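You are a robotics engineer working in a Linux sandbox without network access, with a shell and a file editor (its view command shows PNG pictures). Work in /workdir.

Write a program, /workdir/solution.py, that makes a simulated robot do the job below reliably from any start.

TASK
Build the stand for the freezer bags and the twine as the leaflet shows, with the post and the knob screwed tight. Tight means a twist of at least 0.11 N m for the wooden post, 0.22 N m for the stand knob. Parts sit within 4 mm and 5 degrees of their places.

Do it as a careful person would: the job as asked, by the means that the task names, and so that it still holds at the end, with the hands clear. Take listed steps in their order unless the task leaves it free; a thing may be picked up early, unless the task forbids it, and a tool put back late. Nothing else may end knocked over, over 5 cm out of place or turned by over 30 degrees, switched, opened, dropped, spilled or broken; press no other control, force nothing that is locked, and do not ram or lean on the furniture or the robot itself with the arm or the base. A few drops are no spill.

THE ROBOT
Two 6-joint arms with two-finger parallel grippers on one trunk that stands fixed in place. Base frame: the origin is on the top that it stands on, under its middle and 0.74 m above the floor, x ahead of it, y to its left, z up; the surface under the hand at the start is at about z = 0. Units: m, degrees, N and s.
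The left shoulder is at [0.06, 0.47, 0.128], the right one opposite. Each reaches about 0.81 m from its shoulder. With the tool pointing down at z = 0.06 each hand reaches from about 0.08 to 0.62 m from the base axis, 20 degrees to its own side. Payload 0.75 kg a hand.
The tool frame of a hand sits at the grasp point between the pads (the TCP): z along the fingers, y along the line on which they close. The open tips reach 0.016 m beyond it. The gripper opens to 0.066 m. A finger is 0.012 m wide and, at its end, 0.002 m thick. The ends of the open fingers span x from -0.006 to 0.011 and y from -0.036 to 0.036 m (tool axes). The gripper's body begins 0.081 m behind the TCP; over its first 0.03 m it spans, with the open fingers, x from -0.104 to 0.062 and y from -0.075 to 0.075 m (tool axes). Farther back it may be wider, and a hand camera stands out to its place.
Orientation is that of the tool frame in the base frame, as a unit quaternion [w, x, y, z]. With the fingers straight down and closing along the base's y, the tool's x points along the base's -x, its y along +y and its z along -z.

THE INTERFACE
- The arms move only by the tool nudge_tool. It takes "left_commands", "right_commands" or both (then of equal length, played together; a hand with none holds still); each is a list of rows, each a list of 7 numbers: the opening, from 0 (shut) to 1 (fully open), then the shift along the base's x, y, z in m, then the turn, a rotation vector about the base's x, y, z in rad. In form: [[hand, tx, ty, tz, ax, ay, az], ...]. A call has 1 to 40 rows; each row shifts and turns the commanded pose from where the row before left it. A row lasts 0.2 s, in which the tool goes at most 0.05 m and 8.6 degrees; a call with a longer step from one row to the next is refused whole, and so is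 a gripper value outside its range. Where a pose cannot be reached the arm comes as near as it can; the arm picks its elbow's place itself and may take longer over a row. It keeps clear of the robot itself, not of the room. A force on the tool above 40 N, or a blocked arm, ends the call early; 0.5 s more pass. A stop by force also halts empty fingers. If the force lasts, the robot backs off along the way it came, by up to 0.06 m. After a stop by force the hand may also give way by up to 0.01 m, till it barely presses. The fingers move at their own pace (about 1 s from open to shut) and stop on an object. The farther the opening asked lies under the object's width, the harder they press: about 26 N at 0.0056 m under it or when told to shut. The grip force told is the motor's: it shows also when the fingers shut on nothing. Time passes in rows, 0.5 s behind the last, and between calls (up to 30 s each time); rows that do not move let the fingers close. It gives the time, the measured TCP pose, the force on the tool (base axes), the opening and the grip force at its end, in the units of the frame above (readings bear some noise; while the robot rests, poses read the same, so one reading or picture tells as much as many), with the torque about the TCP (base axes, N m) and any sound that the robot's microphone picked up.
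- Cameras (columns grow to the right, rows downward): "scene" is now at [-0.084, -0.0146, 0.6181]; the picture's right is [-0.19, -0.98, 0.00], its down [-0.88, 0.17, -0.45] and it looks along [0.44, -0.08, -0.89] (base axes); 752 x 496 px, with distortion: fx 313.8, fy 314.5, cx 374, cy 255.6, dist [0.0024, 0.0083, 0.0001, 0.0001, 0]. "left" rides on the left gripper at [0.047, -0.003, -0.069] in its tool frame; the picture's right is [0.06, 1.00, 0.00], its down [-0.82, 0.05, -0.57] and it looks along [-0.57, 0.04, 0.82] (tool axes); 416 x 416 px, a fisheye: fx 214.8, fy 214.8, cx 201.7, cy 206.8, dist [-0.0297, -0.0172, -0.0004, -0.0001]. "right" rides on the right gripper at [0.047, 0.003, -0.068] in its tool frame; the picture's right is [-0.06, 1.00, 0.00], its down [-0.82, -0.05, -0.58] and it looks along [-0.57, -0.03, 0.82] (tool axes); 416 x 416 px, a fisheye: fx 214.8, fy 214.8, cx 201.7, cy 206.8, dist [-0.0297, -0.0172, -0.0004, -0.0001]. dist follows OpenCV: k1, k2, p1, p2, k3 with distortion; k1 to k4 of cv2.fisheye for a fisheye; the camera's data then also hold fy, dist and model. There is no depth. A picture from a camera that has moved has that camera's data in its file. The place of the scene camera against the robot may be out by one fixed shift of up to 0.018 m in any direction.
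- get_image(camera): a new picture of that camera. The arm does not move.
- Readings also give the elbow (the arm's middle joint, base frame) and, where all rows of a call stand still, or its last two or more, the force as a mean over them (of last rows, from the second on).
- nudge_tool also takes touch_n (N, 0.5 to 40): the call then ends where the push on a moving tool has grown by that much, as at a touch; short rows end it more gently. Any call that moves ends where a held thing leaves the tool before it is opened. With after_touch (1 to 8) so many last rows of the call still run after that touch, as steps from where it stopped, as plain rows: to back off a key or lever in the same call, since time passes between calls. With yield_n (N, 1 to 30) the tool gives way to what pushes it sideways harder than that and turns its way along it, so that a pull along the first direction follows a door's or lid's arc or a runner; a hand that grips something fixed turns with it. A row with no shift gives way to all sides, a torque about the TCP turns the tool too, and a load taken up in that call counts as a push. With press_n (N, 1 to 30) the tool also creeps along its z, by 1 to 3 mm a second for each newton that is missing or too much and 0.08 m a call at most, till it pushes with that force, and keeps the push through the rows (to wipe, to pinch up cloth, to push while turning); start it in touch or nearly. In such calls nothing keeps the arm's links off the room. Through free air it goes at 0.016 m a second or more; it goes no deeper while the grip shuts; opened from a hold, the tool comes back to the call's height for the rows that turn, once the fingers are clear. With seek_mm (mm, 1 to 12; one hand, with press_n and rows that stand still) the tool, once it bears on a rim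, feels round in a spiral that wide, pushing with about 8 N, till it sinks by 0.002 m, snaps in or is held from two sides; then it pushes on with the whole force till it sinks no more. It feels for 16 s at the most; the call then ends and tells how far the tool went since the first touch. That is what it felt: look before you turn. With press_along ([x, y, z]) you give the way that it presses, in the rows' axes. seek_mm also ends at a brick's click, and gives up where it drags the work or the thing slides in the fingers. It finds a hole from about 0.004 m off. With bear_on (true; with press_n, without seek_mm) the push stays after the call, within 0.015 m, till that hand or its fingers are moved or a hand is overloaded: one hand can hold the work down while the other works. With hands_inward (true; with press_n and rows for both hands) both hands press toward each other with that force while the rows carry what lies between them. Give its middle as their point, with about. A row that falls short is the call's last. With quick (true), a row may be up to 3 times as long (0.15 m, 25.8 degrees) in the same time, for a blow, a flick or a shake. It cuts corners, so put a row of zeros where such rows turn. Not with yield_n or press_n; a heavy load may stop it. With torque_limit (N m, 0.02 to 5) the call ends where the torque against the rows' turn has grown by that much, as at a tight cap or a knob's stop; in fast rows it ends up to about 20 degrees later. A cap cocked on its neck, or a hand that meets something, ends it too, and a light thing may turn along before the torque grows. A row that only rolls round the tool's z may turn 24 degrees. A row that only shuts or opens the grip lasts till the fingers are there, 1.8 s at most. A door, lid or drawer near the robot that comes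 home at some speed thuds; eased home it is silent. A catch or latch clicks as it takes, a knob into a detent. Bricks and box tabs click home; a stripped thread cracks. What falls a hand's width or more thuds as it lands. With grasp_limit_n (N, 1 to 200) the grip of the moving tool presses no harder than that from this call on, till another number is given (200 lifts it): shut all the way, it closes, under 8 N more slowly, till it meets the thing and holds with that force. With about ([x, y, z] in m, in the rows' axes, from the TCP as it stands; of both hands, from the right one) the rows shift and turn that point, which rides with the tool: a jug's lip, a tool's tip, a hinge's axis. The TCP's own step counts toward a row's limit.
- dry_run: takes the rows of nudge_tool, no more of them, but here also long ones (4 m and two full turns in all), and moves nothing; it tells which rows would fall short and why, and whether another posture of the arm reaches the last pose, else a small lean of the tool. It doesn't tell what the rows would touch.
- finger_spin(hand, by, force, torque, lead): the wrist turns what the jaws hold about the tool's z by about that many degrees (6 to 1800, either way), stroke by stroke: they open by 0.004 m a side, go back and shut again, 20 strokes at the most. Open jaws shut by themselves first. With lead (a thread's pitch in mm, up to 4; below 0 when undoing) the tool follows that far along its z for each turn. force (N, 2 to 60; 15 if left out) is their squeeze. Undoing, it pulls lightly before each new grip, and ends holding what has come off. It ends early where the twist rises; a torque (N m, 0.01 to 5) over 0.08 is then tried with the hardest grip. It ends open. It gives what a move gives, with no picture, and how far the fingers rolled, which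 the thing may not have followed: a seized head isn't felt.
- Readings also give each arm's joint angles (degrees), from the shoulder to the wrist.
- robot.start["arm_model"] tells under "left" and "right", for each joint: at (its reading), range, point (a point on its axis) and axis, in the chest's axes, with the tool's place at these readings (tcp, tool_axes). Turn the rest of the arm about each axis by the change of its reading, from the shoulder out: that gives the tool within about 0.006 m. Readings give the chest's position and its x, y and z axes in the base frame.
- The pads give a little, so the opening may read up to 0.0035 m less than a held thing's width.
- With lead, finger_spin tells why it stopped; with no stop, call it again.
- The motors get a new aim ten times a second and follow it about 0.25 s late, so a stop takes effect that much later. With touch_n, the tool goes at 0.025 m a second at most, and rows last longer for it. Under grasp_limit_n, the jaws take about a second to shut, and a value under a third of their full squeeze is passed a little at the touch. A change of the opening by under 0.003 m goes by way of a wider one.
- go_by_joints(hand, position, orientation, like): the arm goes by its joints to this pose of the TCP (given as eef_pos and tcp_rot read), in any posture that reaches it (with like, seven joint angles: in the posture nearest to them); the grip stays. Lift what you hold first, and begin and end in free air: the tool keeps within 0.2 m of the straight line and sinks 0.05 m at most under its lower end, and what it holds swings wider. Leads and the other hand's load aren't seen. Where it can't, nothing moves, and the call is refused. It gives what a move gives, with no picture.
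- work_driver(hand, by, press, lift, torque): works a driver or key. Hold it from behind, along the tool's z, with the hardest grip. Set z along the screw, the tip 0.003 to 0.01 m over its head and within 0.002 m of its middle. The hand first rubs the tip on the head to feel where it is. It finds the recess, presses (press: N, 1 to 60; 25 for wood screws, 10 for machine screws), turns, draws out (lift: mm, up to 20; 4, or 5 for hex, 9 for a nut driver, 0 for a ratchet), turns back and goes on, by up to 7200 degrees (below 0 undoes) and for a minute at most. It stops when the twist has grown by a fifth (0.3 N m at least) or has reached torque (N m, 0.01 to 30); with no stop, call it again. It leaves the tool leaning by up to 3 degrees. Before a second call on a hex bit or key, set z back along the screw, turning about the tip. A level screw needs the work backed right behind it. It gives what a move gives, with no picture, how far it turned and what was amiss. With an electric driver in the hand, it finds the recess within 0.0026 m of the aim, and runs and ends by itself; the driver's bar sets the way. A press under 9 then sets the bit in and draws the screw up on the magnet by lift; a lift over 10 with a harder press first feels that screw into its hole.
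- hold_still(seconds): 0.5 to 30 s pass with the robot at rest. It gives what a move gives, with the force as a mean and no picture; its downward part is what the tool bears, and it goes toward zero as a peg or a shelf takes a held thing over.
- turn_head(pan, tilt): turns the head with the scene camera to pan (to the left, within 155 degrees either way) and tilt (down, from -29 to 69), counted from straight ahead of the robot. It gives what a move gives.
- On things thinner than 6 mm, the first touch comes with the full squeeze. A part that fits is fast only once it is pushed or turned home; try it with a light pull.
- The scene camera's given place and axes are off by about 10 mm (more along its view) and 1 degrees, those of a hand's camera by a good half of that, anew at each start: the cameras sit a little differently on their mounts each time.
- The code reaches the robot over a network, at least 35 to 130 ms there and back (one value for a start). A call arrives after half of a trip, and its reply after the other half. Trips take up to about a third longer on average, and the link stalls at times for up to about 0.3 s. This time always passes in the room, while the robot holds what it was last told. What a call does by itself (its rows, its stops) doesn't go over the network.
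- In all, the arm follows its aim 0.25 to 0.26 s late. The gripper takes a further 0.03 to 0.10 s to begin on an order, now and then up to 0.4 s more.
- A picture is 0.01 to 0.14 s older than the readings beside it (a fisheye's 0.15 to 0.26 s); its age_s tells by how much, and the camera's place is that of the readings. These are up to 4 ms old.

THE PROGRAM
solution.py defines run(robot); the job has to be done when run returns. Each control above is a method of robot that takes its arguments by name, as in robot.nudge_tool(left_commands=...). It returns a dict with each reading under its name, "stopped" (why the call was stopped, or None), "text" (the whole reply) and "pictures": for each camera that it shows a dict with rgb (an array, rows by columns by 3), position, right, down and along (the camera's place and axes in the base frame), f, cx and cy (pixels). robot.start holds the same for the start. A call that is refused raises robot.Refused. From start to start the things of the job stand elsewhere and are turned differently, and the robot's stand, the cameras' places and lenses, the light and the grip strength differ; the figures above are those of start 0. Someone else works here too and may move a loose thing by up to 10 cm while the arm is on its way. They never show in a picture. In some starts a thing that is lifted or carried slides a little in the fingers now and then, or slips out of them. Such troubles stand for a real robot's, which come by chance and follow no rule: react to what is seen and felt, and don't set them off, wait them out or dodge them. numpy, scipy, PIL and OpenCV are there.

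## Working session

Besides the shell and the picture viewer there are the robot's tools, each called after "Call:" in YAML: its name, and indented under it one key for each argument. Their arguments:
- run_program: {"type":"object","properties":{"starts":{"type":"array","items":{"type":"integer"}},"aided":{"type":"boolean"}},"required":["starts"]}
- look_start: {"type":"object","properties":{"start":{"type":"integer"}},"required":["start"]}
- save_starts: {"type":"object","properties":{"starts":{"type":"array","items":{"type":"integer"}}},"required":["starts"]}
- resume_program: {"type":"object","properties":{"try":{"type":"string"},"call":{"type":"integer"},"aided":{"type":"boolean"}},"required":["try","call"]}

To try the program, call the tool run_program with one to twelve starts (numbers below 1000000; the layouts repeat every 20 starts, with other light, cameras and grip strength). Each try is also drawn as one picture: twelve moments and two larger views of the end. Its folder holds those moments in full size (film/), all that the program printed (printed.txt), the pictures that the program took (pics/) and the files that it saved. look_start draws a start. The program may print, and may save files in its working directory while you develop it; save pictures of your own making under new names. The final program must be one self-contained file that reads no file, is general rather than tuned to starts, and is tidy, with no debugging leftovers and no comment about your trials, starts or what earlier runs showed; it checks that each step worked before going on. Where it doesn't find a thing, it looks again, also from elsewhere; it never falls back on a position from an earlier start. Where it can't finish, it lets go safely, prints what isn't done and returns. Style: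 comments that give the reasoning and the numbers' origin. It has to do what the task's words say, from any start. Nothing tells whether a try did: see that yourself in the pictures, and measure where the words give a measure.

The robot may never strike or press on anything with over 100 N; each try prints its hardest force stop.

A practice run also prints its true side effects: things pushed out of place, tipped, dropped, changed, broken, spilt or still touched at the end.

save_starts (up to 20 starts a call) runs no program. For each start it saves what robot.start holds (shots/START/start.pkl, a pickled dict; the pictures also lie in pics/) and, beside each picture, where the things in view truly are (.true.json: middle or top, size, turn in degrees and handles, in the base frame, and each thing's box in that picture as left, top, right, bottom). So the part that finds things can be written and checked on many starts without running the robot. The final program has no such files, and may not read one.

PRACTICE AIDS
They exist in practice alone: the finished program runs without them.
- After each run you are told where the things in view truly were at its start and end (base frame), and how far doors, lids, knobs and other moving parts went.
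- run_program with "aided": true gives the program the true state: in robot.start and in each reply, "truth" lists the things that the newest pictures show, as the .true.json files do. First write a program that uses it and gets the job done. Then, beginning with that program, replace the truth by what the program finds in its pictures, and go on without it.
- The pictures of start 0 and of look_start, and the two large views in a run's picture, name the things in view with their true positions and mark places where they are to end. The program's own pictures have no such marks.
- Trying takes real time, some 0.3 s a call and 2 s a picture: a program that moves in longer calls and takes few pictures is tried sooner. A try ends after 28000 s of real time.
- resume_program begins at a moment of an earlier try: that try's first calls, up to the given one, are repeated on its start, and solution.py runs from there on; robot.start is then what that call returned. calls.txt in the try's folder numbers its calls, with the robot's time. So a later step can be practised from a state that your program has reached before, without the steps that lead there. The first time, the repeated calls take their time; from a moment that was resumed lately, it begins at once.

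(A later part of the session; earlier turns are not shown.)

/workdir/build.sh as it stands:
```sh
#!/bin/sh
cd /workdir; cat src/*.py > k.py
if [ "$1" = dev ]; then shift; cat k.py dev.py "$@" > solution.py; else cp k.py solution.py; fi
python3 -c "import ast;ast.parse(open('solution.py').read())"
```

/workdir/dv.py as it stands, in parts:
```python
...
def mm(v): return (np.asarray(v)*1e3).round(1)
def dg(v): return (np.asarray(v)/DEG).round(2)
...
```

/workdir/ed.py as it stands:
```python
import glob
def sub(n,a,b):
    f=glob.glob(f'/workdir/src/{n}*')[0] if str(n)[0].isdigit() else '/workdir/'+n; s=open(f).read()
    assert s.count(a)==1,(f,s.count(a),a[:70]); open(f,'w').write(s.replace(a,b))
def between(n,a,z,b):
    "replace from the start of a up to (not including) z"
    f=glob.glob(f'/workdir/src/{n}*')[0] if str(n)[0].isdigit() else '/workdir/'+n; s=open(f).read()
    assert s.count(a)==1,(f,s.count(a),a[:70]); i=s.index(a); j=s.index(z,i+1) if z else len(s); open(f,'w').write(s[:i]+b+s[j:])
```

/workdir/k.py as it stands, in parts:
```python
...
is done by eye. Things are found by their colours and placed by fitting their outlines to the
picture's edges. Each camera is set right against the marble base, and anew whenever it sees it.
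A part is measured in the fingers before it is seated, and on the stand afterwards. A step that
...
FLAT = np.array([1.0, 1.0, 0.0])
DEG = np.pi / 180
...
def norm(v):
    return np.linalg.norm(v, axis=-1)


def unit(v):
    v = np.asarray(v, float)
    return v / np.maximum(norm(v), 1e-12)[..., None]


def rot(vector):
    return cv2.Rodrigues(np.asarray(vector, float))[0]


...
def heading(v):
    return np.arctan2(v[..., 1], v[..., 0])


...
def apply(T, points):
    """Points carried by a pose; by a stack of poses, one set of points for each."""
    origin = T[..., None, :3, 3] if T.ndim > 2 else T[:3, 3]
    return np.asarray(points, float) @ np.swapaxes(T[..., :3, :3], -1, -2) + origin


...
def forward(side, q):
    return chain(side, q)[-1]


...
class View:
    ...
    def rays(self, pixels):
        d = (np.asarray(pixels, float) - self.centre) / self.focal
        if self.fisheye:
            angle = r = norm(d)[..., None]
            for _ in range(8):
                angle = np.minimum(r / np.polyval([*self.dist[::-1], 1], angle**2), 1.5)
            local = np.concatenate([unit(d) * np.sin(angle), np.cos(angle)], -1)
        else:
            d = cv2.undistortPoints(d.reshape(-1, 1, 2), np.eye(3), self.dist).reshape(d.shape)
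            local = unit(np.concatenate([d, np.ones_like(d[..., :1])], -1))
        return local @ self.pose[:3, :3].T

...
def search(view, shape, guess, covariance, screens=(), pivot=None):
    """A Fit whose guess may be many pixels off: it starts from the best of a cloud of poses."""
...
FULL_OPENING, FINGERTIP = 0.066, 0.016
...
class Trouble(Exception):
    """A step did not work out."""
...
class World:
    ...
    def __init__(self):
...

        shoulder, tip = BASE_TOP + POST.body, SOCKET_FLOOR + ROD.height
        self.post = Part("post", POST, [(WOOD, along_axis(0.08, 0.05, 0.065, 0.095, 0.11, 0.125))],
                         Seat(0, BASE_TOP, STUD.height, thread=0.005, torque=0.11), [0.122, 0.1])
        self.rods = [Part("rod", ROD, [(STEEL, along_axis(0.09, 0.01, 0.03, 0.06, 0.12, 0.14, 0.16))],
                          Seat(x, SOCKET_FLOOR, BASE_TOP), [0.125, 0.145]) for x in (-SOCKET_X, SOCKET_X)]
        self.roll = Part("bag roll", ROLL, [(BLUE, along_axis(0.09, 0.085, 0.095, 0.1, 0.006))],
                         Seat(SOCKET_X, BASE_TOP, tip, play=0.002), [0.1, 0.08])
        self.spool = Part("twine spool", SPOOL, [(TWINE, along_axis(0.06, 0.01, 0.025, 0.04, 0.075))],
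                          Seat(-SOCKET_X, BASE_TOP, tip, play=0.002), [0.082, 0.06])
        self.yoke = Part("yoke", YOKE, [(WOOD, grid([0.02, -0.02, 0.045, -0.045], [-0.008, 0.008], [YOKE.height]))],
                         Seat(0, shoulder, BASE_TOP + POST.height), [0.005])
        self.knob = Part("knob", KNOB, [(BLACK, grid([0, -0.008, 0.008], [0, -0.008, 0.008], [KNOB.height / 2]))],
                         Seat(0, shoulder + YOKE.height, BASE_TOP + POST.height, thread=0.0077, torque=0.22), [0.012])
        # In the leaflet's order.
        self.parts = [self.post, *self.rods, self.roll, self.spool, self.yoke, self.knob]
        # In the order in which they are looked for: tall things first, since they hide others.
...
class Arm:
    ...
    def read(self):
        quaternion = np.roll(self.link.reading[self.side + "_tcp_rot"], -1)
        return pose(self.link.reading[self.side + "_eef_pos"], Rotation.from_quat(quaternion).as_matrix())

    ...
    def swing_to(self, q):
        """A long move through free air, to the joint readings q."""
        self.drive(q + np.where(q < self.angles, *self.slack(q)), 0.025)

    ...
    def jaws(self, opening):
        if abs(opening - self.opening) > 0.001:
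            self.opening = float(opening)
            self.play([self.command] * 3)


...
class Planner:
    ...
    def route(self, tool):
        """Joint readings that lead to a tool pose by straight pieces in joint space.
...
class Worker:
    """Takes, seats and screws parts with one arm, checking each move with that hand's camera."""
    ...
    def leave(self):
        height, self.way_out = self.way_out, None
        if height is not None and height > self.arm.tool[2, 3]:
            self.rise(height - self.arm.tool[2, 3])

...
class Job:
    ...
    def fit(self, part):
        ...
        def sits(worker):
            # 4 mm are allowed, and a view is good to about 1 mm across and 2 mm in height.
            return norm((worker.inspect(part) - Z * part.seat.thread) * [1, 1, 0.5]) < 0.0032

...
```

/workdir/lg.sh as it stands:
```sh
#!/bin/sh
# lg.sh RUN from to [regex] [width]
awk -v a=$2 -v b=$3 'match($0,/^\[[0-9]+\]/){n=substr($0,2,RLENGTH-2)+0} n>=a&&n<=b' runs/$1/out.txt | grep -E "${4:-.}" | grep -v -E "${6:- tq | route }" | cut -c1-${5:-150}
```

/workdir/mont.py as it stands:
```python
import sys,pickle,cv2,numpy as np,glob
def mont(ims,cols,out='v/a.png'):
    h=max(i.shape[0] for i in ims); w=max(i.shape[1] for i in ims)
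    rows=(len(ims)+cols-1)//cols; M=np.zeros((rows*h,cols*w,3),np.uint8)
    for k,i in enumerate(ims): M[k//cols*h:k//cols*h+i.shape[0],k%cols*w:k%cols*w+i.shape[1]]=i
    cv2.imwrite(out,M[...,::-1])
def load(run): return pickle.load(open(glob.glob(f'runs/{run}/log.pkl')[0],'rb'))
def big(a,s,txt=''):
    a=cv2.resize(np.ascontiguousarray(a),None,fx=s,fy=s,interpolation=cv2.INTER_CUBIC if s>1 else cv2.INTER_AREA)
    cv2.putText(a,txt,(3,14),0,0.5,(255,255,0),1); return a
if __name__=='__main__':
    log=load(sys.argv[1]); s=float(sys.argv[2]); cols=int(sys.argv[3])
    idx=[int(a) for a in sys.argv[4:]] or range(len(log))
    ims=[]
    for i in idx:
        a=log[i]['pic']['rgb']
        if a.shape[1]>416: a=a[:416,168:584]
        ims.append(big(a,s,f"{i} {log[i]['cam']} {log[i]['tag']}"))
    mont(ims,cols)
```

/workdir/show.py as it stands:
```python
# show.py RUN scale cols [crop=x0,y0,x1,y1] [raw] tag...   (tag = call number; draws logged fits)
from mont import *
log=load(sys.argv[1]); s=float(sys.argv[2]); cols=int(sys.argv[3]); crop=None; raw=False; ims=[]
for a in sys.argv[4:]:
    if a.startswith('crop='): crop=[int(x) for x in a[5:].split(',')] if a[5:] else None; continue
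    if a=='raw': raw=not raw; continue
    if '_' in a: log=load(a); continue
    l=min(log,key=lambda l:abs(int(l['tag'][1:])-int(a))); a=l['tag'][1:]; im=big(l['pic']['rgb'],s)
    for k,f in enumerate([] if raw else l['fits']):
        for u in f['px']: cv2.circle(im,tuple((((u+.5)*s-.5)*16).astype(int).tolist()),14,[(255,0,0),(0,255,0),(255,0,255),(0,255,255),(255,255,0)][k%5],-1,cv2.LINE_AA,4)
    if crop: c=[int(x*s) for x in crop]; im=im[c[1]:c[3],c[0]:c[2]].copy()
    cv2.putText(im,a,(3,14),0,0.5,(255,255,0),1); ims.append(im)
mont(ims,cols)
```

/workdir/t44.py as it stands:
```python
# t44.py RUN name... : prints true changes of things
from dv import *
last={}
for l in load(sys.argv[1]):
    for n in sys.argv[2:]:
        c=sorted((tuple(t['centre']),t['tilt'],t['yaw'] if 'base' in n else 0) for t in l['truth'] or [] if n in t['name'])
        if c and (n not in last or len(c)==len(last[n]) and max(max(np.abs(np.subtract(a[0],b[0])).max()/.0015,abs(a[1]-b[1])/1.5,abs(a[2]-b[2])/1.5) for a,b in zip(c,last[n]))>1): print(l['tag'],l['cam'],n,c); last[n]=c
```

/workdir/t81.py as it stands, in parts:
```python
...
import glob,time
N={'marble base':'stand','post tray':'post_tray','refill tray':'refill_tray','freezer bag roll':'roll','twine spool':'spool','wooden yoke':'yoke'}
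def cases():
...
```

```bash
cd /workdir && cat > t82.py <<'E'
# roll/spool: estimation error (est-true, relative to base) at hover, low look and inspect, in level tool axes (x toward camera side, y closing); final true offset
from dv import *
import glob
R={'ROLL':[], 'SPOOL':[]}
for d in sorted(sum([glob.glob(f'runs/{n}_*') for n in sys.argv[1:]],[])):
    L=load(d[5:])
    for S,n,h in(('ROLL','freezer bag roll',.065),('SPOOL','twine spool',.05)):
        rows=[]
        for l in L:
            f=[f for f in l['fits'] if S in f['shape']]; b=[f for f in l['fits'] if not f['shape']]
            t={t['name']:t for t in l['truth'] or []}
            if f and b and n in t and 'marble base' in t and norm(np.subtract(t[n]['centre'],t['marble base']['centre'])[:2])<.075:
                V=b[-1]['view']; f=f[0]; B=b[-1]['pose']; est=apply(inv(B)@V@inv(f['view'])@f['pose'],Z*h)
                A=rot(Z*t['marble base']['yaw']*DEG); A=A if A[:,0]@B[:3,0]>0 else A@rot(Z*np.pi)
                A=rot(Z*heading(b[-1]['guess'][:3,0])) if 0 else A
                tru=A.T@(np.array(t[n]['centre'])-np.array(t['marble base']['centre'])*FLAT)
                seat=X*np.sign(tru[0])*.064; y=unit((A.T@V[:3,0])*FLAT); ax=np.array([np.cross(Z,y),y])
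                rows.append((tru[2]-h,ax@(est-tru)*1e3,ax@(tru-seat)*1e3,b[-1]['support'],len(l['fits'])))
        hov=[r for r in rows if r[0]>.18]; low=[r for r in rows if .029<r[0]<.06]; end=[r for r in rows if r[0]<.028]
        if hov and low and end:
            r=np.r_[hov[-1][1],low[-1][1],end[0][1],low[-1][2],end[0][2]]; R[S].append(r)
            if norm(r[-2:])>2.1: print(d[5:],S,r.round(1))
for S,r in R.items():
    r=np.array(r); r=np.c_[r,r[:,8:10]+r[:,2:4]]; print(S,len(r),'cols: errHover errLow errInspect trueLow trueEnd control\n mean',r.mean(0).round(1),'\n sd  ',r.std(0).round(1))
E
python3 t82.py 045 046 048 049 050 052
```

```text
045_start207 SPOOL [ 1.7 -1.3  1.7 -0.3  1.2 -0.3 -2.3  1.5 -0.9  2. ]
046_start210 ROLL [ 1.3  1.2  0.3  0.2  0.4  1.  -0.3 -1.4  2.  -1.6]
046_start211 ROLL [ 0.8  1.   1.3  0.6  1.9  0.5 -1.1 -2.5 -1.7 -1.3]
046_start214 SPOOL [ 1.1  0.7  1.6 -0.  -0.3 -0.  -1.  -0.4 -3.5  0.9]
046_start219 ROLL [ 2.4  0.3  1.9  0.5  1.9  0.7 -2.2 -0.3 -3.5  0.1]
049_start219 ROLL [ 1.1 -0.7  0.8 -0.4  0.8  1.  -1.5  1.   2.  -1. ]
049_start220 SPOOL [ 1.6 -0.9  2.1 -0.9  2.2 -0.2 -3.4  2.6 -3.3  0.3]
050_start231 SPOOL [ 2.5  0.1  2.4 -0.6  0.7 -0.9 -2.5  2.1 -2.2  1.1]
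050_start237 ROLL [ 0.7 -0.9  0.9 -1.2  2.1 -1.6  0.3  0.9 -1.6  1.7]
052_start252 SPOOL [-1.5  0.3 -0.7  0.1 -1.2  0.3  1.5  1.3  3.7  1.1]
052_start256 ROLL [ 0.   0.1  0.5  0.4  1.   0.4  0.2 -0.5  2.1 -0.9]
052_start256 SPOOL [-0.   0.   0.2  0.3  1.4  0.7  1.  -1.3  2.4 -1.2]
ROLL 51 cols: errHover errLow errInspect trueLow trueEnd control
 mean [ 0.9  0.   0.6  0.   1.1  0.  -0.8 -0.2  0.3 -0.2  0.9 -0.1] 
 sd   [0.8 0.8 0.7 0.6 0.7 0.7 1.  1.5 1.  0.8 1.  0.7]
SPOOL 50 cols: errHover errLow errInspect trueLow trueEnd control
 mean [ 1.4 -0.   1.3 -0.2  0.9 -0.2 -1.3  0.5 -0.2  0.2  1.   0.1] 
 sd   [1.  0.7 0.7 0.6 0.9 0.6 1.2 1.4 1.3 0.8 1.1 0.7]
```

```bash
cd /workdir && cat > t83.py <<'E'
# creeps between the low look and the release
from dv import *
import re
for a in sys.argv[1:]:
    run,part=a.split(':'); txt=open(f'runs/{run}/out.txt').read(); seg=txt.split('== add '+part)[1].split('== add')[0]
    n=int(re.findall(r'\[(\d+)\]  load',seg)[-1]); print(run,part,re.findall(r'load.*',seg)[-1][-75:])
    for g in pickle.load(open(f'runs/{run}/lags.pkl','rb')):
        if n<g['n']<n+9:
            T=forward(g['side'],g['q']); y=unit(T[:3,1]*FLAT); ax=np.array([np.cross(Z,y),y,Z])
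            print('  ',g['n'],g['load'],mm(ax@g['step'][:3]),dg(ax@g['step'][3:]).round(1),'did',mm(ax@g['did'][:3]),dg(ax@g['did'][3:]).round(1),'at',mm(ax@T[:3,3]),g['F'][2])
            if not g['load']: break
E
python3 t83.py 052_start252:twine 046_start214:twine 052_start256:twine 052_start256:bag 049_start219:bag 046_start210:bag
```

```text
052_start252 twine  w 0.0508 slid (0.1 -0.2 0.4) <-0.2 -0.3 0.1> err(3.0 1.6 0.0) tilt0 z0.036
   564 twine spool [-0.4 -1.  -3. ] [-0.1  0.1 -0. ] did [ 0.  -0.2 -4.4] [-0.2 -0.1 -0.1] at [-103.2 -128.7  109.4] 0.6
   565 twine spool [-0.4 -0.8 -2. ] [0.1 0.2 0. ] did [ 1.1 -0.7 -2.9] [0.1 0.5 0.1] at [-102.5 -129.4  106.5] -0.4
   566 twine spool [-1.4 -0.3 -0. ] [-0.  -0.2 -0. ] did [-2.6 -1.8 -1.4] [ 0.1 -0.2  0. ] at [-104.7 -131.   105.1] -0.4
   567 twine spool [0.7 1.1 1.1] [-0.1  0.  -0. ] did [1.4 1.8 0.6] [-0.2  0.3 -0.1] at [-104.  -129.3  105.7] -4.2
   568 twine spool [-0.4 -0.4  0.6] [ 0.  -0.2  0.1] did [ 0.1  0.3 -0.8] [ 0.  -0.2  0.1] at [-103.4 -129.1  104.9] -1.6
   569 twine spool [-0.5 -0.6  1.3] [ 0. -0. -0.] did [ 0.2 -0.4  1.7] [ 0.1  0.1 -0. ] at [-103.3 -129.4  106.6] -4.6
   570 twine spool [-0.7 -0.2 -0.1] [-0.1 -0.1 -0. ] did [-1.2  0.6  0.5] [-0.3 -0.2 -0.1] at [-104.3 -129.1  107. ] 0.5
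   571 twine spool [ 0.2 -0.7 -0.4] [0.2 0.1 0. ] did [-0.2 -0.2  0. ] [ 0.  -0.   0.2] at [-104.2 -129.5  107. ] -1.6
046_start214 twine  w 0.0499 slid (0.0 -0.1 0.1) <0.8 1.2 -0.3> err(-1.9 3.7 1.0) tilt1 z0.033
   580 twine spool [-1.2  0.7 -3. ] [-0.5 -0.9  0. ] did [-0.5  0.7 -3.9] [-0.4 -0.7  0.1] at [ 54.9 164.1 114.3] -1.5
   581 twine spool [-1.   0.2 -0. ] [-0.2 -0.4 -0.1] did [-1.9  0.1  0.8] [-0.3 -0.5  0. ] at [ 53.6 163.9 115. ] -1.1
   582 twine spool [ 0.5  0.1 -0.6] [ 0.  -0.1 -0.1] did [ 1.2  0.4 -0.5] [-0.  -0.  -0.1] at [ 55.  164.2 114.5] -1.0
   583 twine spool [-0.5 -0.2 -0.2] [ 0.  -0.1 -0. ] did [-1.8 -0.6  0.1] [ 0.1 -0.4 -0.1] at [ 54.1 163.8 114.6] -1.4
   584 twine spool [ 1.   0.3 -0.3] [-0.1  0.2  0. ] did [-0.   0.2 -0.3] [-0.1  0.1  0.2] at [ 53.2 164.1 114.3] -1.1
   585 twine spool [ 1.   0.2 -0.1] [-0.   0.2 -0.1] did [ 1.2 -0.2 -0.3] [ 0.   0.2 -0.2] at [ 54.5 163.7 114. ] -1.5
   587 None [-0.  0.  3.] [0. 0. 0.] did [1.2 0.4 2.6] [0.  0.4 0.2] at [ 54.5 164.  116.8] -2.8
052_start256 twine  0.0499 slid (0.2 -0.1 -0.3) <0.2 -0.1 -0.2> err(-0.9 0.5 0.2) tilt1 z0.035
   612 twine spool [-0.7  0.8 -3. ] [-0.2  0.2 -0. ] did [ 0.2  0.7 -5.3] [-0.3  0.3  0. ] at [ 213.5 -189.4   88.8] 0.2
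   613 twine spool [-1.   0.4  0. ] [-0. -0. -0.] did [-0.6  0.4 -0.8] [-0.3  0.1 -0.1] at [ 212.5 -189.7   88. ] -2.5
   614 twine spool [-0.6  0.   0.6] [ 0.2 -0.1  0. ] did [ 0.3  0.1 -0.9] [ 0.1  0.1 -0.1] at [ 212.5 -189.6   87.1] -2.7
   615 twine spool [-0.8 -0.1  1.4] [ 0.1 -0.2  0.1] did [-0.6  0.4  1. ] [ 0.  -0.1  0.1] at [ 212.4 -188.8   88.1] -3.9
   616 twine spool [-0.3 -0.4  0.6] [ 0.1 -0.1  0. ] did [-0.2 -1.2  0.5] [ 0.5 -0.   0.2] at [ 212.8 -188.9   88.6] 0.3
   617 twine spool [-0.2  0.6  0.2] [-0.3 -0.1 -0.2] did [-0.   0.1  0.1] [-0.1  0.  -0.1] at [ 212.6 -189.1   88.7] 0.5
   618 twine spool [-0.1  0.5  0.1] [-0.2 -0.1 -0.1] did [-0.4  2.4 -0.2] [-0.8 -0.2 -0.2] at [ 211.8 -188.3   88.5] -1.8
   619 twine spool [ 0.2 -1.4  0.2] [0.5 0.1 0. ] did [ 0.7 -1.2 -0.4] [0.6 0.2 0.2] at [ 212.9 -188.3   88.1] -3.7
052_start256 bag w 0.046 slid (-0.1 -0.1 0.0) <-0.0 0.0 0.0> err(-1.0 1.6 -0.1) tilt1 z0.035
   509 bag roll [-0.4  0.2 -3. ] [-0.2  0.1  0. ] did [ 0.2  1.1 -4.2] [-0.1  0.3  0. ] at [  37.3 -186.1  129.7] 0.9
   510 bag roll [-0.6 -0.7  0. ] [-0.1 -0.2 -0. ] did [ 0.1 -0.6 -1.9] [-0.1  0.3  0. ] at [  37.  -186.7  127.8] 1.4
   511 bag roll [-0.7 -0.2  1.5] [-0.  -0.4 -0. ] did [-1.7 -0.2  0.7] [ 0.  -0.5  0.2] at [  36.6 -186.8  128.5] -1.4
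   512 bag roll [ 0.7 -0.1  0.9] [-0.  -0.  -0.2] did [ 1.5 -0.1 -0.8] [-0.1  0.  -0.5] at [  36.6 -187.4  127.7] -2.6
   513 bag roll [-0.5  0.   1.6] [ 0.1 -0.   0.2] did [ 2.   0.2 -0.3] [0.1 0.5 0.4] at [  39.  -186.7  127.4] -4.0
   514 bag roll [-2.1 -0.2  1.9] [-0.  -0.4 -0.1] did [-3.6  1.2  3.3] [-0.1 -0.6 -0. ] at [  36.3 -185.8  130.7] -3.6
   515 bag roll [ 0.7 -1.1 -0.8] [ 0.1  0.1 -0.1] did [-0.7 -1.1 -0.1] [ 0.3 -0.2  0.1] at [  36.1 -186.3  130.6] -1.1
   516 bag roll [ 1.3 -0.2 -0.7] [-0.2  0.2 -0.1] did [ 1.9 -1.8 -2.4] [-0.2  0.4 -0.1] at [  37.  -188.5  128.2] 0.4
049_start219 bag w 0.046 slid (-0.2 0.0 0.4) <0.1 -0.0 -0.0> err(-2.6 -1.5 0.9) tilt1 z0.034
   511 bag roll [ 0.5 -0.5 -3. ] [0. 0. 0.] did [-0.2 -0.6 -3.3] [ 0.1 -0.  -0.1] at [ -55.5 -144.6  137.4] 0.6
   512 bag roll [ 0.7 -0.1  0. ] [-0.1  0.   0.1] did [ 0.8  0.6 -0.7] [-0.2  0.2  0.1] at [ -54.7 -144.6  136.7] -0.6
   513 bag roll [ 0.  -0.5  0.6] [ 0.1 -0.1 -0. ] did [ 0.5 -0.9 -0.6] [ 0.1  0.1 -0. ] at [ -54.3 -145.3  136.1] -1.0
   515 None [0. 0. 3.] [ 0. -0. -0.] did [ 0.  -0.   2.6] [ 0.1  0.2 -0. ] at [ -53.9 -145.3  139.8] -2.1
046_start210 bag  0.0461 slid (0.1 -0.2 -0.0) <-0.2 -0.1 0.1> err(5.8 5.0 -2.8) tilt1 z0.037
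   502 bag roll [ 0.1  0.8 -3. ] [0.  0.1 0. ] did [ 1.   0.4 -4.2] [ 0.1  0.2 -0.2] at [ 12.5 207.4 126. ] 0.6
   503 bag roll [-0.6  0.5 -2. ] [-0.  -0.1  0.1] did [-0.5  0.2 -2.4] [-0.1  0.1 -0. ] at [ 11.9 207.6 123.6] 0.9
   504 bag roll [-0.4  0.5  0. ] [ 0.  -0.1  0.1] did [-0.7 -0.1 -0.2] [ 0.2 -0.2  0.5] at [  9.7 208.1 123.3] -1.9
   505 bag roll [0.2 0.5 0.2] [-0.1  0.  -0.2] did [ 0.2  0.1 -0.2] [ 0.  0. -0.] at [  9.9 208.1 123.1] -1.6
   507 None [0. 0. 3.] [ 0. -0. -0.] did [0.2 0.3 2.7] [ 0.   0.1 -0.2] at [ 12.8 208.5 125.1] -3.2
```

```bash
cd /workdir; python3 - <<'E'
import re,glob,numpy as np
S={}
for f in sorted(glob.glob('runs/04[5689]_*/out.txt')+glob.glob('runs/05[02]_*/out.txt')):
    for seg in open(f).read().split('== add ')[1:]:
        m=re.search(r'inspect ([a-z ]+) \((\S+) (\S+) (\S+)\)',seg)
        if m:
            v=np.array([float(x) for x in m.groups()[1:]]); v[2]-={'post':5,'knob':7.7}.get(m[1],0); S.setdefault(m[1],[]).append(round(float(np.linalg.norm(v*[1,1,.5])),1))
for k,v in S.items(): print(k,len(v),sorted(v)[-10:])
E
```

```text
post 52 [1.2, 1.2, 1.3, 1.3, 1.3, 1.3, 1.3, 1.3, 1.3, 1.4]
rod 102 [1.1, 1.1, 1.1, 1.1, 1.2, 1.4, 1.4, 1.4, 1.7, 2.1]
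bag roll 51 [2.3, 2.4, 2.4, 2.5, 2.5, 2.5, 2.6, 2.9, 3.2, 3.5]
twine spool 51 [2.2, 2.2, 2.3, 2.3, 2.4, 2.8, 2.9, 3.2, 3.9, 3.9]
yoke 51 [1.4, 1.5, 1.6, 1.7, 1.7, 1.7, 1.8, 1.8, 1.9, 2.0]
knob 51 [0.9, 0.9, 0.9, 0.9, 0.9, 1.0, 1.0, 1.0, 1.2, 1.4]
```

```bash
cd /workdir && python3 - <<'E'
from ed import *
sub(50,"        for _ in range(8):\n            pivot = apply(self.tool, point)","        for _ in range(14):\n            pivot = apply(self.tool, point)")
sub(80,"< 0.0032","< 0.0028")
sub(80,"good to about 1 mm across and 2 mm in height","good to about 1.2 mm across and twice that in height")
E
cat > exp_mid.py <<'E'
# drops parts at a random point of the carry; and forces one re-seating of roll or spool
DROP=['bag roll','twine spool','yoke','knob']; REDO=[]
_tr=Worker.travel
def _mid(s,tool):
    a=s.arm
    if a.load and a.load.name in DROP:
        DROP.remove(a.load.name); rnd=np.random.default_rng(int(a.link.reading['t']*10)); s.leave()
        if len(DROP)==3: REDO.extend([['bag roll','twine spool'][rnd.integers(2)]]*2)
        R=np.vstack([a.angles,s.planner.route(tool)]); u=rnd.uniform(.1,.9)*(len(R)-1)
        for q in R[1:int(u)+1]: a.swing_to(q)
        a.swing_to(R[int(u)]+(u%1)*(R[int(u)+1]-R[int(u)]))
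        a.load=None; a.jaws(FULL_OPENING); raise Trouble('TEST drop')
    return _tr(s,tool)
Worker.travel=_mid
_in=Worker.inspect
def _bad(s,p):
    r=_in(s,p)
    if p.name in REDO: REDO.remove(p.name); return r+.01
    return r
Worker.inspect=_bad
E
./build.sh dev exp_mid.py
```

```text
(no output)
```

Call:
run_program:
  starts: [260,262,264,267,271,275]
  aided: true

```text
start 260: the program ran to its end; ended at 1562 s after 1270 calls; force stops 0; side effects: bs bags was dropped, not set down; bs twine was dropped, not set down; picture: runs/053_start260/film.png
truly, at the start (base frame, m): marble base middle [0.208, -0.012, 0.02], turned -177.0 degrees; pointed rod middle [0.341, 0.272, 0.093], turned -80.0 degrees; pointed rod middle [0.351, 0.219, 0.093], turned -80.0 degrees; freezer bag roll middle [0.209, -0.163, 0.065], turned -21.0 degrees; twine spool middle [0.383, -0.13, 0.05], turned -17.0 degrees; wooden yoke middle [0.273, -0.363, 0.021], turned -96.0 degrees; wooden post middle [0.362, 0.16, 0.085], turned 100.0 degrees; stand knob middle [0.438, -0.03, 0.012], turned 102.0 degrees; post tray middle [0.312, 0.208, 0.017], turned -80.0 degrees; bag stand leaflet middle [0.591, -0.084, 0.133], turned -91.0 degrees; refill tray middle [0.322, -0.368, 0.01], turned -96.0 degrees
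truly, at the end (base frame, m): marble base middle [0.208, -0.012, 0.02], turned -177.0 degrees; pointed rod middle [0.272, -0.009, 0.095], turned -137.0 degrees; pointed rod middle [0.144, -0.015, 0.095], turned -120.0 degrees; freezer bag roll middle [0.272, -0.007, 0.091], turned 66.0 degrees; twine spool middle [0.144, -0.015, 0.076], turned 79.0 degrees; wooden yoke middle [0.208, -0.011, 0.171], turned 3.0 degrees; wooden post middle [0.208, -0.012, 0.107], turned -33.0 degrees; stand knob middle [0.208, -0.012, 0.188], turned 56.0 degrees; refill tray middle [0.322, -0.368, 0.01], turned -96.0 degrees; post tray middle [0.312, 0.208, 0.017], turned -80.0 degrees
[461] Trying again, since TEST drop
[554] Trying again, since the bag roll does not sit right
[712] Trying again, since TEST drop
[846] Trying again, since TEST drop
[885] Trying again, since the right arm stopped: stopped in row 1 (right hand): the held thing left the tool; the commanded pose is now the measured one
[1003] Trying again, since TEST drop
[1270] The stand is built.

start 262: the program ran to its end; ended at 934 s after 526 calls; force stops 0; side effects: none; picture: runs/053_start262/film.png
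truly, at the start (base frame, m): marble base middle [0.189, -0.057, 0.02], turned 39.0 degrees; pointed rod middle [0.461, 0.344, 0.093], turned -99.0 degrees; pointed rod middle [0.453, 0.29, 0.093], turned -99.0 degrees; freezer bag roll middle [0.509, -0.337, 0.065], turned -100.0 degrees; twine spool middle [0.457, -0.165, 0.05], turned -24.0 degrees; wooden yoke middle [0.305, -0.295, 0.021], turned -90.0 degrees; wooden post middle [0.443, 0.231, 0.085], turned 81.0 degrees; stand knob middle [0.477, 0.087, 0.012], turned -170.0 degrees; refill tray middle [0.355, -0.295, 0.01], turned -90.0 degrees; post tray middle [0.413, 0.293, 0.017], turned -99.0 degrees; bag stand leaflet middle [0.644, 0.006, 0.133], turned -88.0 degrees
truly, at the end (base frame, m): marble base middle [0.189, -0.057, 0.02], turned 39.0 degrees; pointed rod middle [0.461, 0.344, 0.093], turned -99.0 degrees; pointed rod middle [0.453, 0.29, 0.093], turned -99.0 degrees; freezer bag roll middle [0.509, -0.337, 0.065], turned -100.0 degrees; twine spool middle [0.457, -0.165, 0.05], turned -24.0 degrees; wooden yoke middle [0.305, -0.295, 0.021], turned -90.0 degrees; wooden post middle [0.014, 0.026, 0.012], turned 3.0 degrees; stand knob middle [0.477, 0.087, 0.012], turned -170.0 degrees; refill tray middle [0.355, -0.295, 0.01], turned -90.0 degrees; post tray middle [0.413, 0.293, 0.017], turned -99.0 degrees; blue dish cloth middle [0.29, -0.748, 0.019], its own corners [[0.385, -0.808, 0.004], [0.338, -0.716, 0.002], [0.253, -0.657, 0.001], [0.249, -0.858, 0.002]], 26% lying open
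[121] Trying again, since the post does not sit right
[151] Trying again, since the post is not where it was
[209] Trying again, since the post is not where it was
[268] Trying again, since the post is not where it was
[326] Trying again, since the post is not where it was
[399] Trying again, since the post is not where it was
[466] Trying again, since the post is not where it was
[524] Given up, since the post is not where it was
[526] Not fitted: post, rod, rod, bag roll, twine spool, yoke, knob

start 264: the program ran to its end; ended at 1506 s after 1240 calls; force stops 0; side effects: bs bags was dropped, not set down; bs twine was dropped, not set down; picture: runs/053_start264/film.png
truly, at the start (base frame, m): marble base middle [0.297, -0.087, 0.02], turned -92.0 degrees; pointed rod middle [0.335, 0.308, 0.093], turned -80.0 degrees; pointed rod middle [0.345, 0.255, 0.093], turned -80.0 degrees; freezer bag roll middle [0.178, 0.046, 0.065], turned -14.0 degrees; twine spool middle [0.404, -0.219, 0.05], turned -146.0 degrees; wooden yoke middle [0.256, -0.387, 0.021], turned -95.0 degrees; wooden post middle [0.356, 0.196, 0.085], turned 100.0 degrees; stand knob middle [0.44, -0.098, 0.012], turned -145.0 degrees; post tray middle [0.306, 0.244, 0.017], turned -80.0 degrees; bag stand leaflet middle [0.591, -0.034, 0.133], turned -92.0 degrees; refill tray middle [0.305, -0.391, 0.01], turned -95.0 degrees
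truly, at the end (base frame, m): marble base middle [0.27, -0.039, 0.02], turned -85.0 degrees; pointed rod middle [0.264, 0.025, 0.095], turned -121.0 degrees; pointed rod middle [0.276, -0.103, 0.095], turned -160.0 degrees; freezer bag roll middle [0.264, 0.026, 0.091], turned 146.0 degrees; twine spool middle [0.276, -0.102, 0.076], turned 140.0 degrees; wooden yoke middle [0.269, -0.038, 0.171], turned -85.0 degrees; wooden post middle [0.27, -0.039, 0.107], turned 75.0 degrees; stand knob middle [0.27, -0.039, 0.188], turned -101.0 degrees; refill tray middle [0.305, -0.391, 0.01], turned -95.0 degrees; post tray middle [0.306, 0.244, 0.017], turned -80.0 degrees
[495] Trying again, since TEST drop
[593] Trying again, since the bag roll does not sit right
[754] Trying again, since TEST drop
[884] Trying again, since TEST drop
[988] Trying again, since TEST drop
[1240] The stand is built.

start 267: the program ran to its end; ended at 1574 s after 1206 calls; force stops 0; side effects: none; picture: runs/053_start267/film.png
truly, at the start (base frame, m): marble base middle [0.277, 0.049, 0.02], turned -174.0 degrees; pointed rod middle [0.295, 0.313, 0.093], turned -90.0 degrees; pointed rod middle [0.295, 0.259, 0.093], turned -90.0 degrees; freezer bag roll middle [0.234, -0.074, 0.065], turned 22.0 degrees; twine spool middle [0.392, -0.375, 0.05], turned 43.0 degrees; wooden yoke middle [0.198, -0.273, 0.021], turned -91.0 degrees; wooden post middle [0.295, 0.199, 0.085], turned 90.0 degrees; stand knob middle [0.389, 0.364, 0.012], turned -20.0 degrees; post tray middle [0.255, 0.255, 0.017], turned -90.0 degrees; bag stand leaflet middle [0.531, -0.101, 0.133], turned -89.0 degrees; refill tray middle [0.248, -0.273, 0.01], turned -91.0 degrees
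truly, at the end (base frame, m): marble base middle [0.277, 0.049, 0.02], turned -174.0 degrees; pointed rod middle [0.34, 0.056, 0.095], turned -114.0 degrees; pointed rod middle [0.213, 0.042, 0.095], turned -70.0 degrees; freezer bag roll middle [0.341, 0.055, 0.091], turned -149.0 degrees; twine spool middle [0.213, 0.043, 0.076], turned 144.0 degrees; wooden yoke middle [0.277, 0.049, 0.171], turned 6.0 degrees; wooden post middle [0.277, 0.049, 0.107], turned 80.0 degrees; stand knob middle [0.277, 0.049, 0.188], turned -64.0 degrees; post tray middle [0.255, 0.255, 0.017], turned -90.0 degrees; refill tray middle [0.249, -0.273, 0.01], turned -91.0 degrees; blue dish cloth middle [0.19, -0.748, 0.019], its own corners [[0.285, -0.809, 0.004], [0.238, -0.716, 0.002], [0.153, -0.657, 0.001], [0.149, -0.858, 0.002]], 26% lying open
[467] Trying again, since TEST drop
[570] Trying again, since the bag roll does not sit right
[614] Trying again, since TEST drop
[718] Trying again, since the twine spool does not sit right
[856] Trying again, since TEST drop
[958] Trying again, since TEST drop
[1206] The stand is built.

start 271: the program ran to its end; ended at 1511 s after 1219 calls; force stops 0; side effects: none; picture: runs/053_start271/film.png
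truly, at the start (base frame, m): marble base middle [0.206, 0.061, 0.02], turned 133.0 degrees; pointed rod middle [0.378, 0.384, 0.093], turned -105.0 degrees; pointed rod middle [0.364, 0.332, 0.093], turned -105.0 degrees; freezer bag roll middle [0.445, -0.245, 0.065], turned -134.0 degrees; twine spool middle [0.156, -0.176, 0.05], turned 127.0 degrees; wooden yoke middle [0.255, -0.245, 0.021], turned -90.0 degrees; wooden post middle [0.349, 0.274, 0.085], turned 75.0 degrees; stand knob middle [0.427, 0.038, 0.012], turned 53.0 degrees; refill tray middle [0.305, -0.245, 0.01], turned -90.0 degrees; bag stand leaflet middle [0.594, -0.043, 0.133], turned -90.0 degrees; post tray middle [0.324, 0.338, 0.017], turned -105.0 degrees
truly, at the end (base frame, m): marble base middle [0.205, 0.061, 0.02], turned 133.0 degrees; pointed rod middle [0.162, 0.108, 0.095], turned -167.0 degrees; pointed rod middle [0.249, 0.014, 0.095], turned -107.0 degrees; freezer bag roll middle [0.25, 0.012, 0.091], turned 134.0 degrees; twine spool middle [0.162, 0.108, 0.076], turned -124.0 degrees; wooden yoke middle [0.206, 0.061, 0.171], turned 133.0 degrees; wooden post middle [0.205, 0.061, 0.107], turned 73.0 degrees; stand knob middle [0.205, 0.061, 0.188], turned 126.0 degrees; post tray middle [0.324, 0.338, 0.017], turned -105.0 degrees; refill tray middle [0.305, -0.245, 0.01], turned -90.0 degrees; blue dish cloth middle [0.24, -0.698, 0.019], its own corners [[0.335, -0.759, 0.004], [0.288, -0.667, 0.002], [0.203, -0.607, 0.001], [0.198, -0.808, 0.002]], 26% lying open
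[459] Trying again, since TEST drop
[602] Trying again, since TEST drop
[696] Trying again, since the twine spool does not sit right
[857] Trying again, since TEST drop
[962] Trying again, since TEST drop
[1219] The stand is built.

start 275: the program ran to its end; ended at 1620 s after 1271 calls; force stops 0; side effects: bs bags was dropped, not set down; bs twine was dropped, not set down; picture: runs/053_start275/film.png
truly, at the start (base frame, m): marble base middle [0.269, -0.069, 0.02], turned -133.0 degrees; pointed rod middle [0.294, 0.251, 0.093], turned -92.0 degrees; pointed rod middle [0.292, 0.197, 0.093], turned -92.0 degrees; freezer bag roll middle [0.092, -0.297, 0.065], turned -113.0 degrees; twine spool middle [0.394, -0.398, 0.05], turned 96.0 degrees; wooden yoke middle [0.205, -0.345, 0.021], turned -90.0 degrees; wooden post middle [0.291, 0.137, 0.085], turned 88.0 degrees; stand knob middle [0.385, 0.193, 0.012], turned 96.0 degrees; post tray middle [0.252, 0.194, 0.017], turned -92.0 degrees; bag stand leaflet middle [0.526, -0.046, 0.133], turned -90.0 degrees; refill tray middle [0.255, -0.345, 0.01], turned -90.0 degrees
truly, at the end (base frame, m): marble base middle [0.27, -0.072, 0.02], turned -135.0 degrees; pointed rod middle [0.315, -0.026, 0.095], turned -106.0 degrees; pointed rod middle [0.224, -0.117, 0.095], turned -165.0 degrees; freezer bag roll middle [0.315, -0.027, 0.091], turned 33.0 degrees; twine spool middle [0.225, -0.117, 0.076], turned 72.0 degrees; wooden yoke middle [0.27, -0.071, 0.171], turned -135.0 degrees; wooden post middle [0.27, -0.072, 0.107], turned -2.0 degrees; stand knob middle [0.27, -0.072, 0.188], turned 76.0 degrees; refill tray middle [0.255, -0.346, 0.01], turned -90.0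 degrees; post tray middle [0.252, 0.194, 0.017], turned -92.0 degrees
[481] Trying again, since TEST drop
[600] Trying again, since the bag roll does not sit right
[646] Trying again, since TEST drop
[749] Trying again, since the twine spool does not sit right
[887] Trying again, since TEST drop
[992] Trying again, since TEST drop
[1271] The stand is built.
```

```bash
cd /workdir; ./lg.sh 053_start262 45 112 'spot|load|sight [lr]|glide|plan|SLIDE|inspect' 150;  python3 t44.py 053_start262 base post | head -12
```

```text
[47]  plan seating 10.2 left grasp (0.0 0.0 122.0) lean 17
[51]  spot post 0.93:71 moved (-0.4 -0.7 0.1) <0.4 0.0> err(-5.8 0.9 -1.3) tilt0 z0.004
[65]  spot post 0.86:65 moved (0.4 0.2 -0.2) <0.7 0.2> err(-5.4 1.1 -1.5) tilt0 z0.004
[74]  SLIDE post (4.9 -0.2 16.0) tilt 0 0 w 0.0232 rows 1
[78]  SLIDE post (-0.6 -0.0 3.7) tilt 0 2 w 0.0225 rows 2
[78]   glide True 3/1/1.1 3/2/1.2 3/5/0.3 4/5/0.4 6/5/0.6 9/8/0.4 12/12/0.9 12/12/0.6 11/11/1.2 F -5.0
[80]  load 0.71:61/0.73:61 w 0.0225 slid (9.3 -0.0 34.1) <-0.3 -0.4 0.1> err(-5.8 0.4 -17.3) tilt2 z0.044
[81]  SLIDE post (3.2 8.9 -0.5) tilt 2 2 w 0.0225 rows 17
[83]  load 0.76:65/0.90:74 w 0.0225 slid (-1.4 0.2 -0.9) <0.2 -0.3 -0.1> err(-5.3 0.0 -15.3) tilt2 z0.097
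[83]  sight left True 0.99:125 moved (-0.4 0.1) err(-7.0 1.2 0.0) tilt0 z0.0 trim (0.2 -0.0 0.4) <0.0 0.0 -0.0>
[90]   glide True 3/4/2.6 4/5/1.3 8/8/0.4 4/4/1.1 3/4/1.1 F 1.9
[92]  load 0.72:62/0.68:60 w 0.0225 slid (0.2 -0.1 0.2) <-0.0 -0.2 0.0> err(-5.8 -0.1 -16.2) tilt2 z0.071
[92]  sight left True 0.98:122 moved (-0.1 -0.0) err(-7.2 1.2 0.0) tilt0 z0.0 trim (0.1 -0.1 0.1) <0.0 0.0 0.0>
[95]   glide True 3/5/0.7 3/5/0.3 2/4/1.4 F 2.3
[100]   glide True 3/4/1.0 4/4/0.5 3/4/0.5 F 1.6
[102]  load 0.70:60/0.72:62 w 0.0225 slid (1.9 -0.0 1.3) <-0.0 -0.5 0.0> err(-7.2 1.1 -17.7) tilt2 z0.044
[102]  sight left True 0.97:119 moved (-0.2 -0.2) err(-7.4 1.0 0.0) tilt0 z0.0 trim (0.1 0.1 0.0) <0.1 -0.1 0.0>
[111]  sight left True 0.99:123 moved (-0.1 0.0) err(-7.5 1.0 0.0) tilt0 z0.0 trim (0.0 0.0 0.2) <0.0 -0.1 -0.0>
[111]  spot post 0.12:11 moved (0.0 0.0 0.0) <0.0 0.0> err(167.5 -82.0 100.0) tilt90 z-0.003
[111]  inspect post False true(83.8 174.6)
c6 left base [((0.189, -0.057, 0.02), 0, 39.0)]
c6 left post [((0.413, 0.293, 0.017), 0, 0), ((0.443, 0.231, 0.085), 0, 0)]
c80 left post [((0.413, 0.293, 0.017), 0, 0), ((0.445, 0.231, 0.126), 2, 0)]
c118 left post [((0.014, 0.026, 0.012), 90, 0), ((0.413, 0.293, 0.017), 0, 0)]
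```

```bash
cd /workdir && python3 show.py 053_start262 1.6 4 crop=90,20,320,300 80 raw 80 raw 92 102
```

```text
(no output)
```

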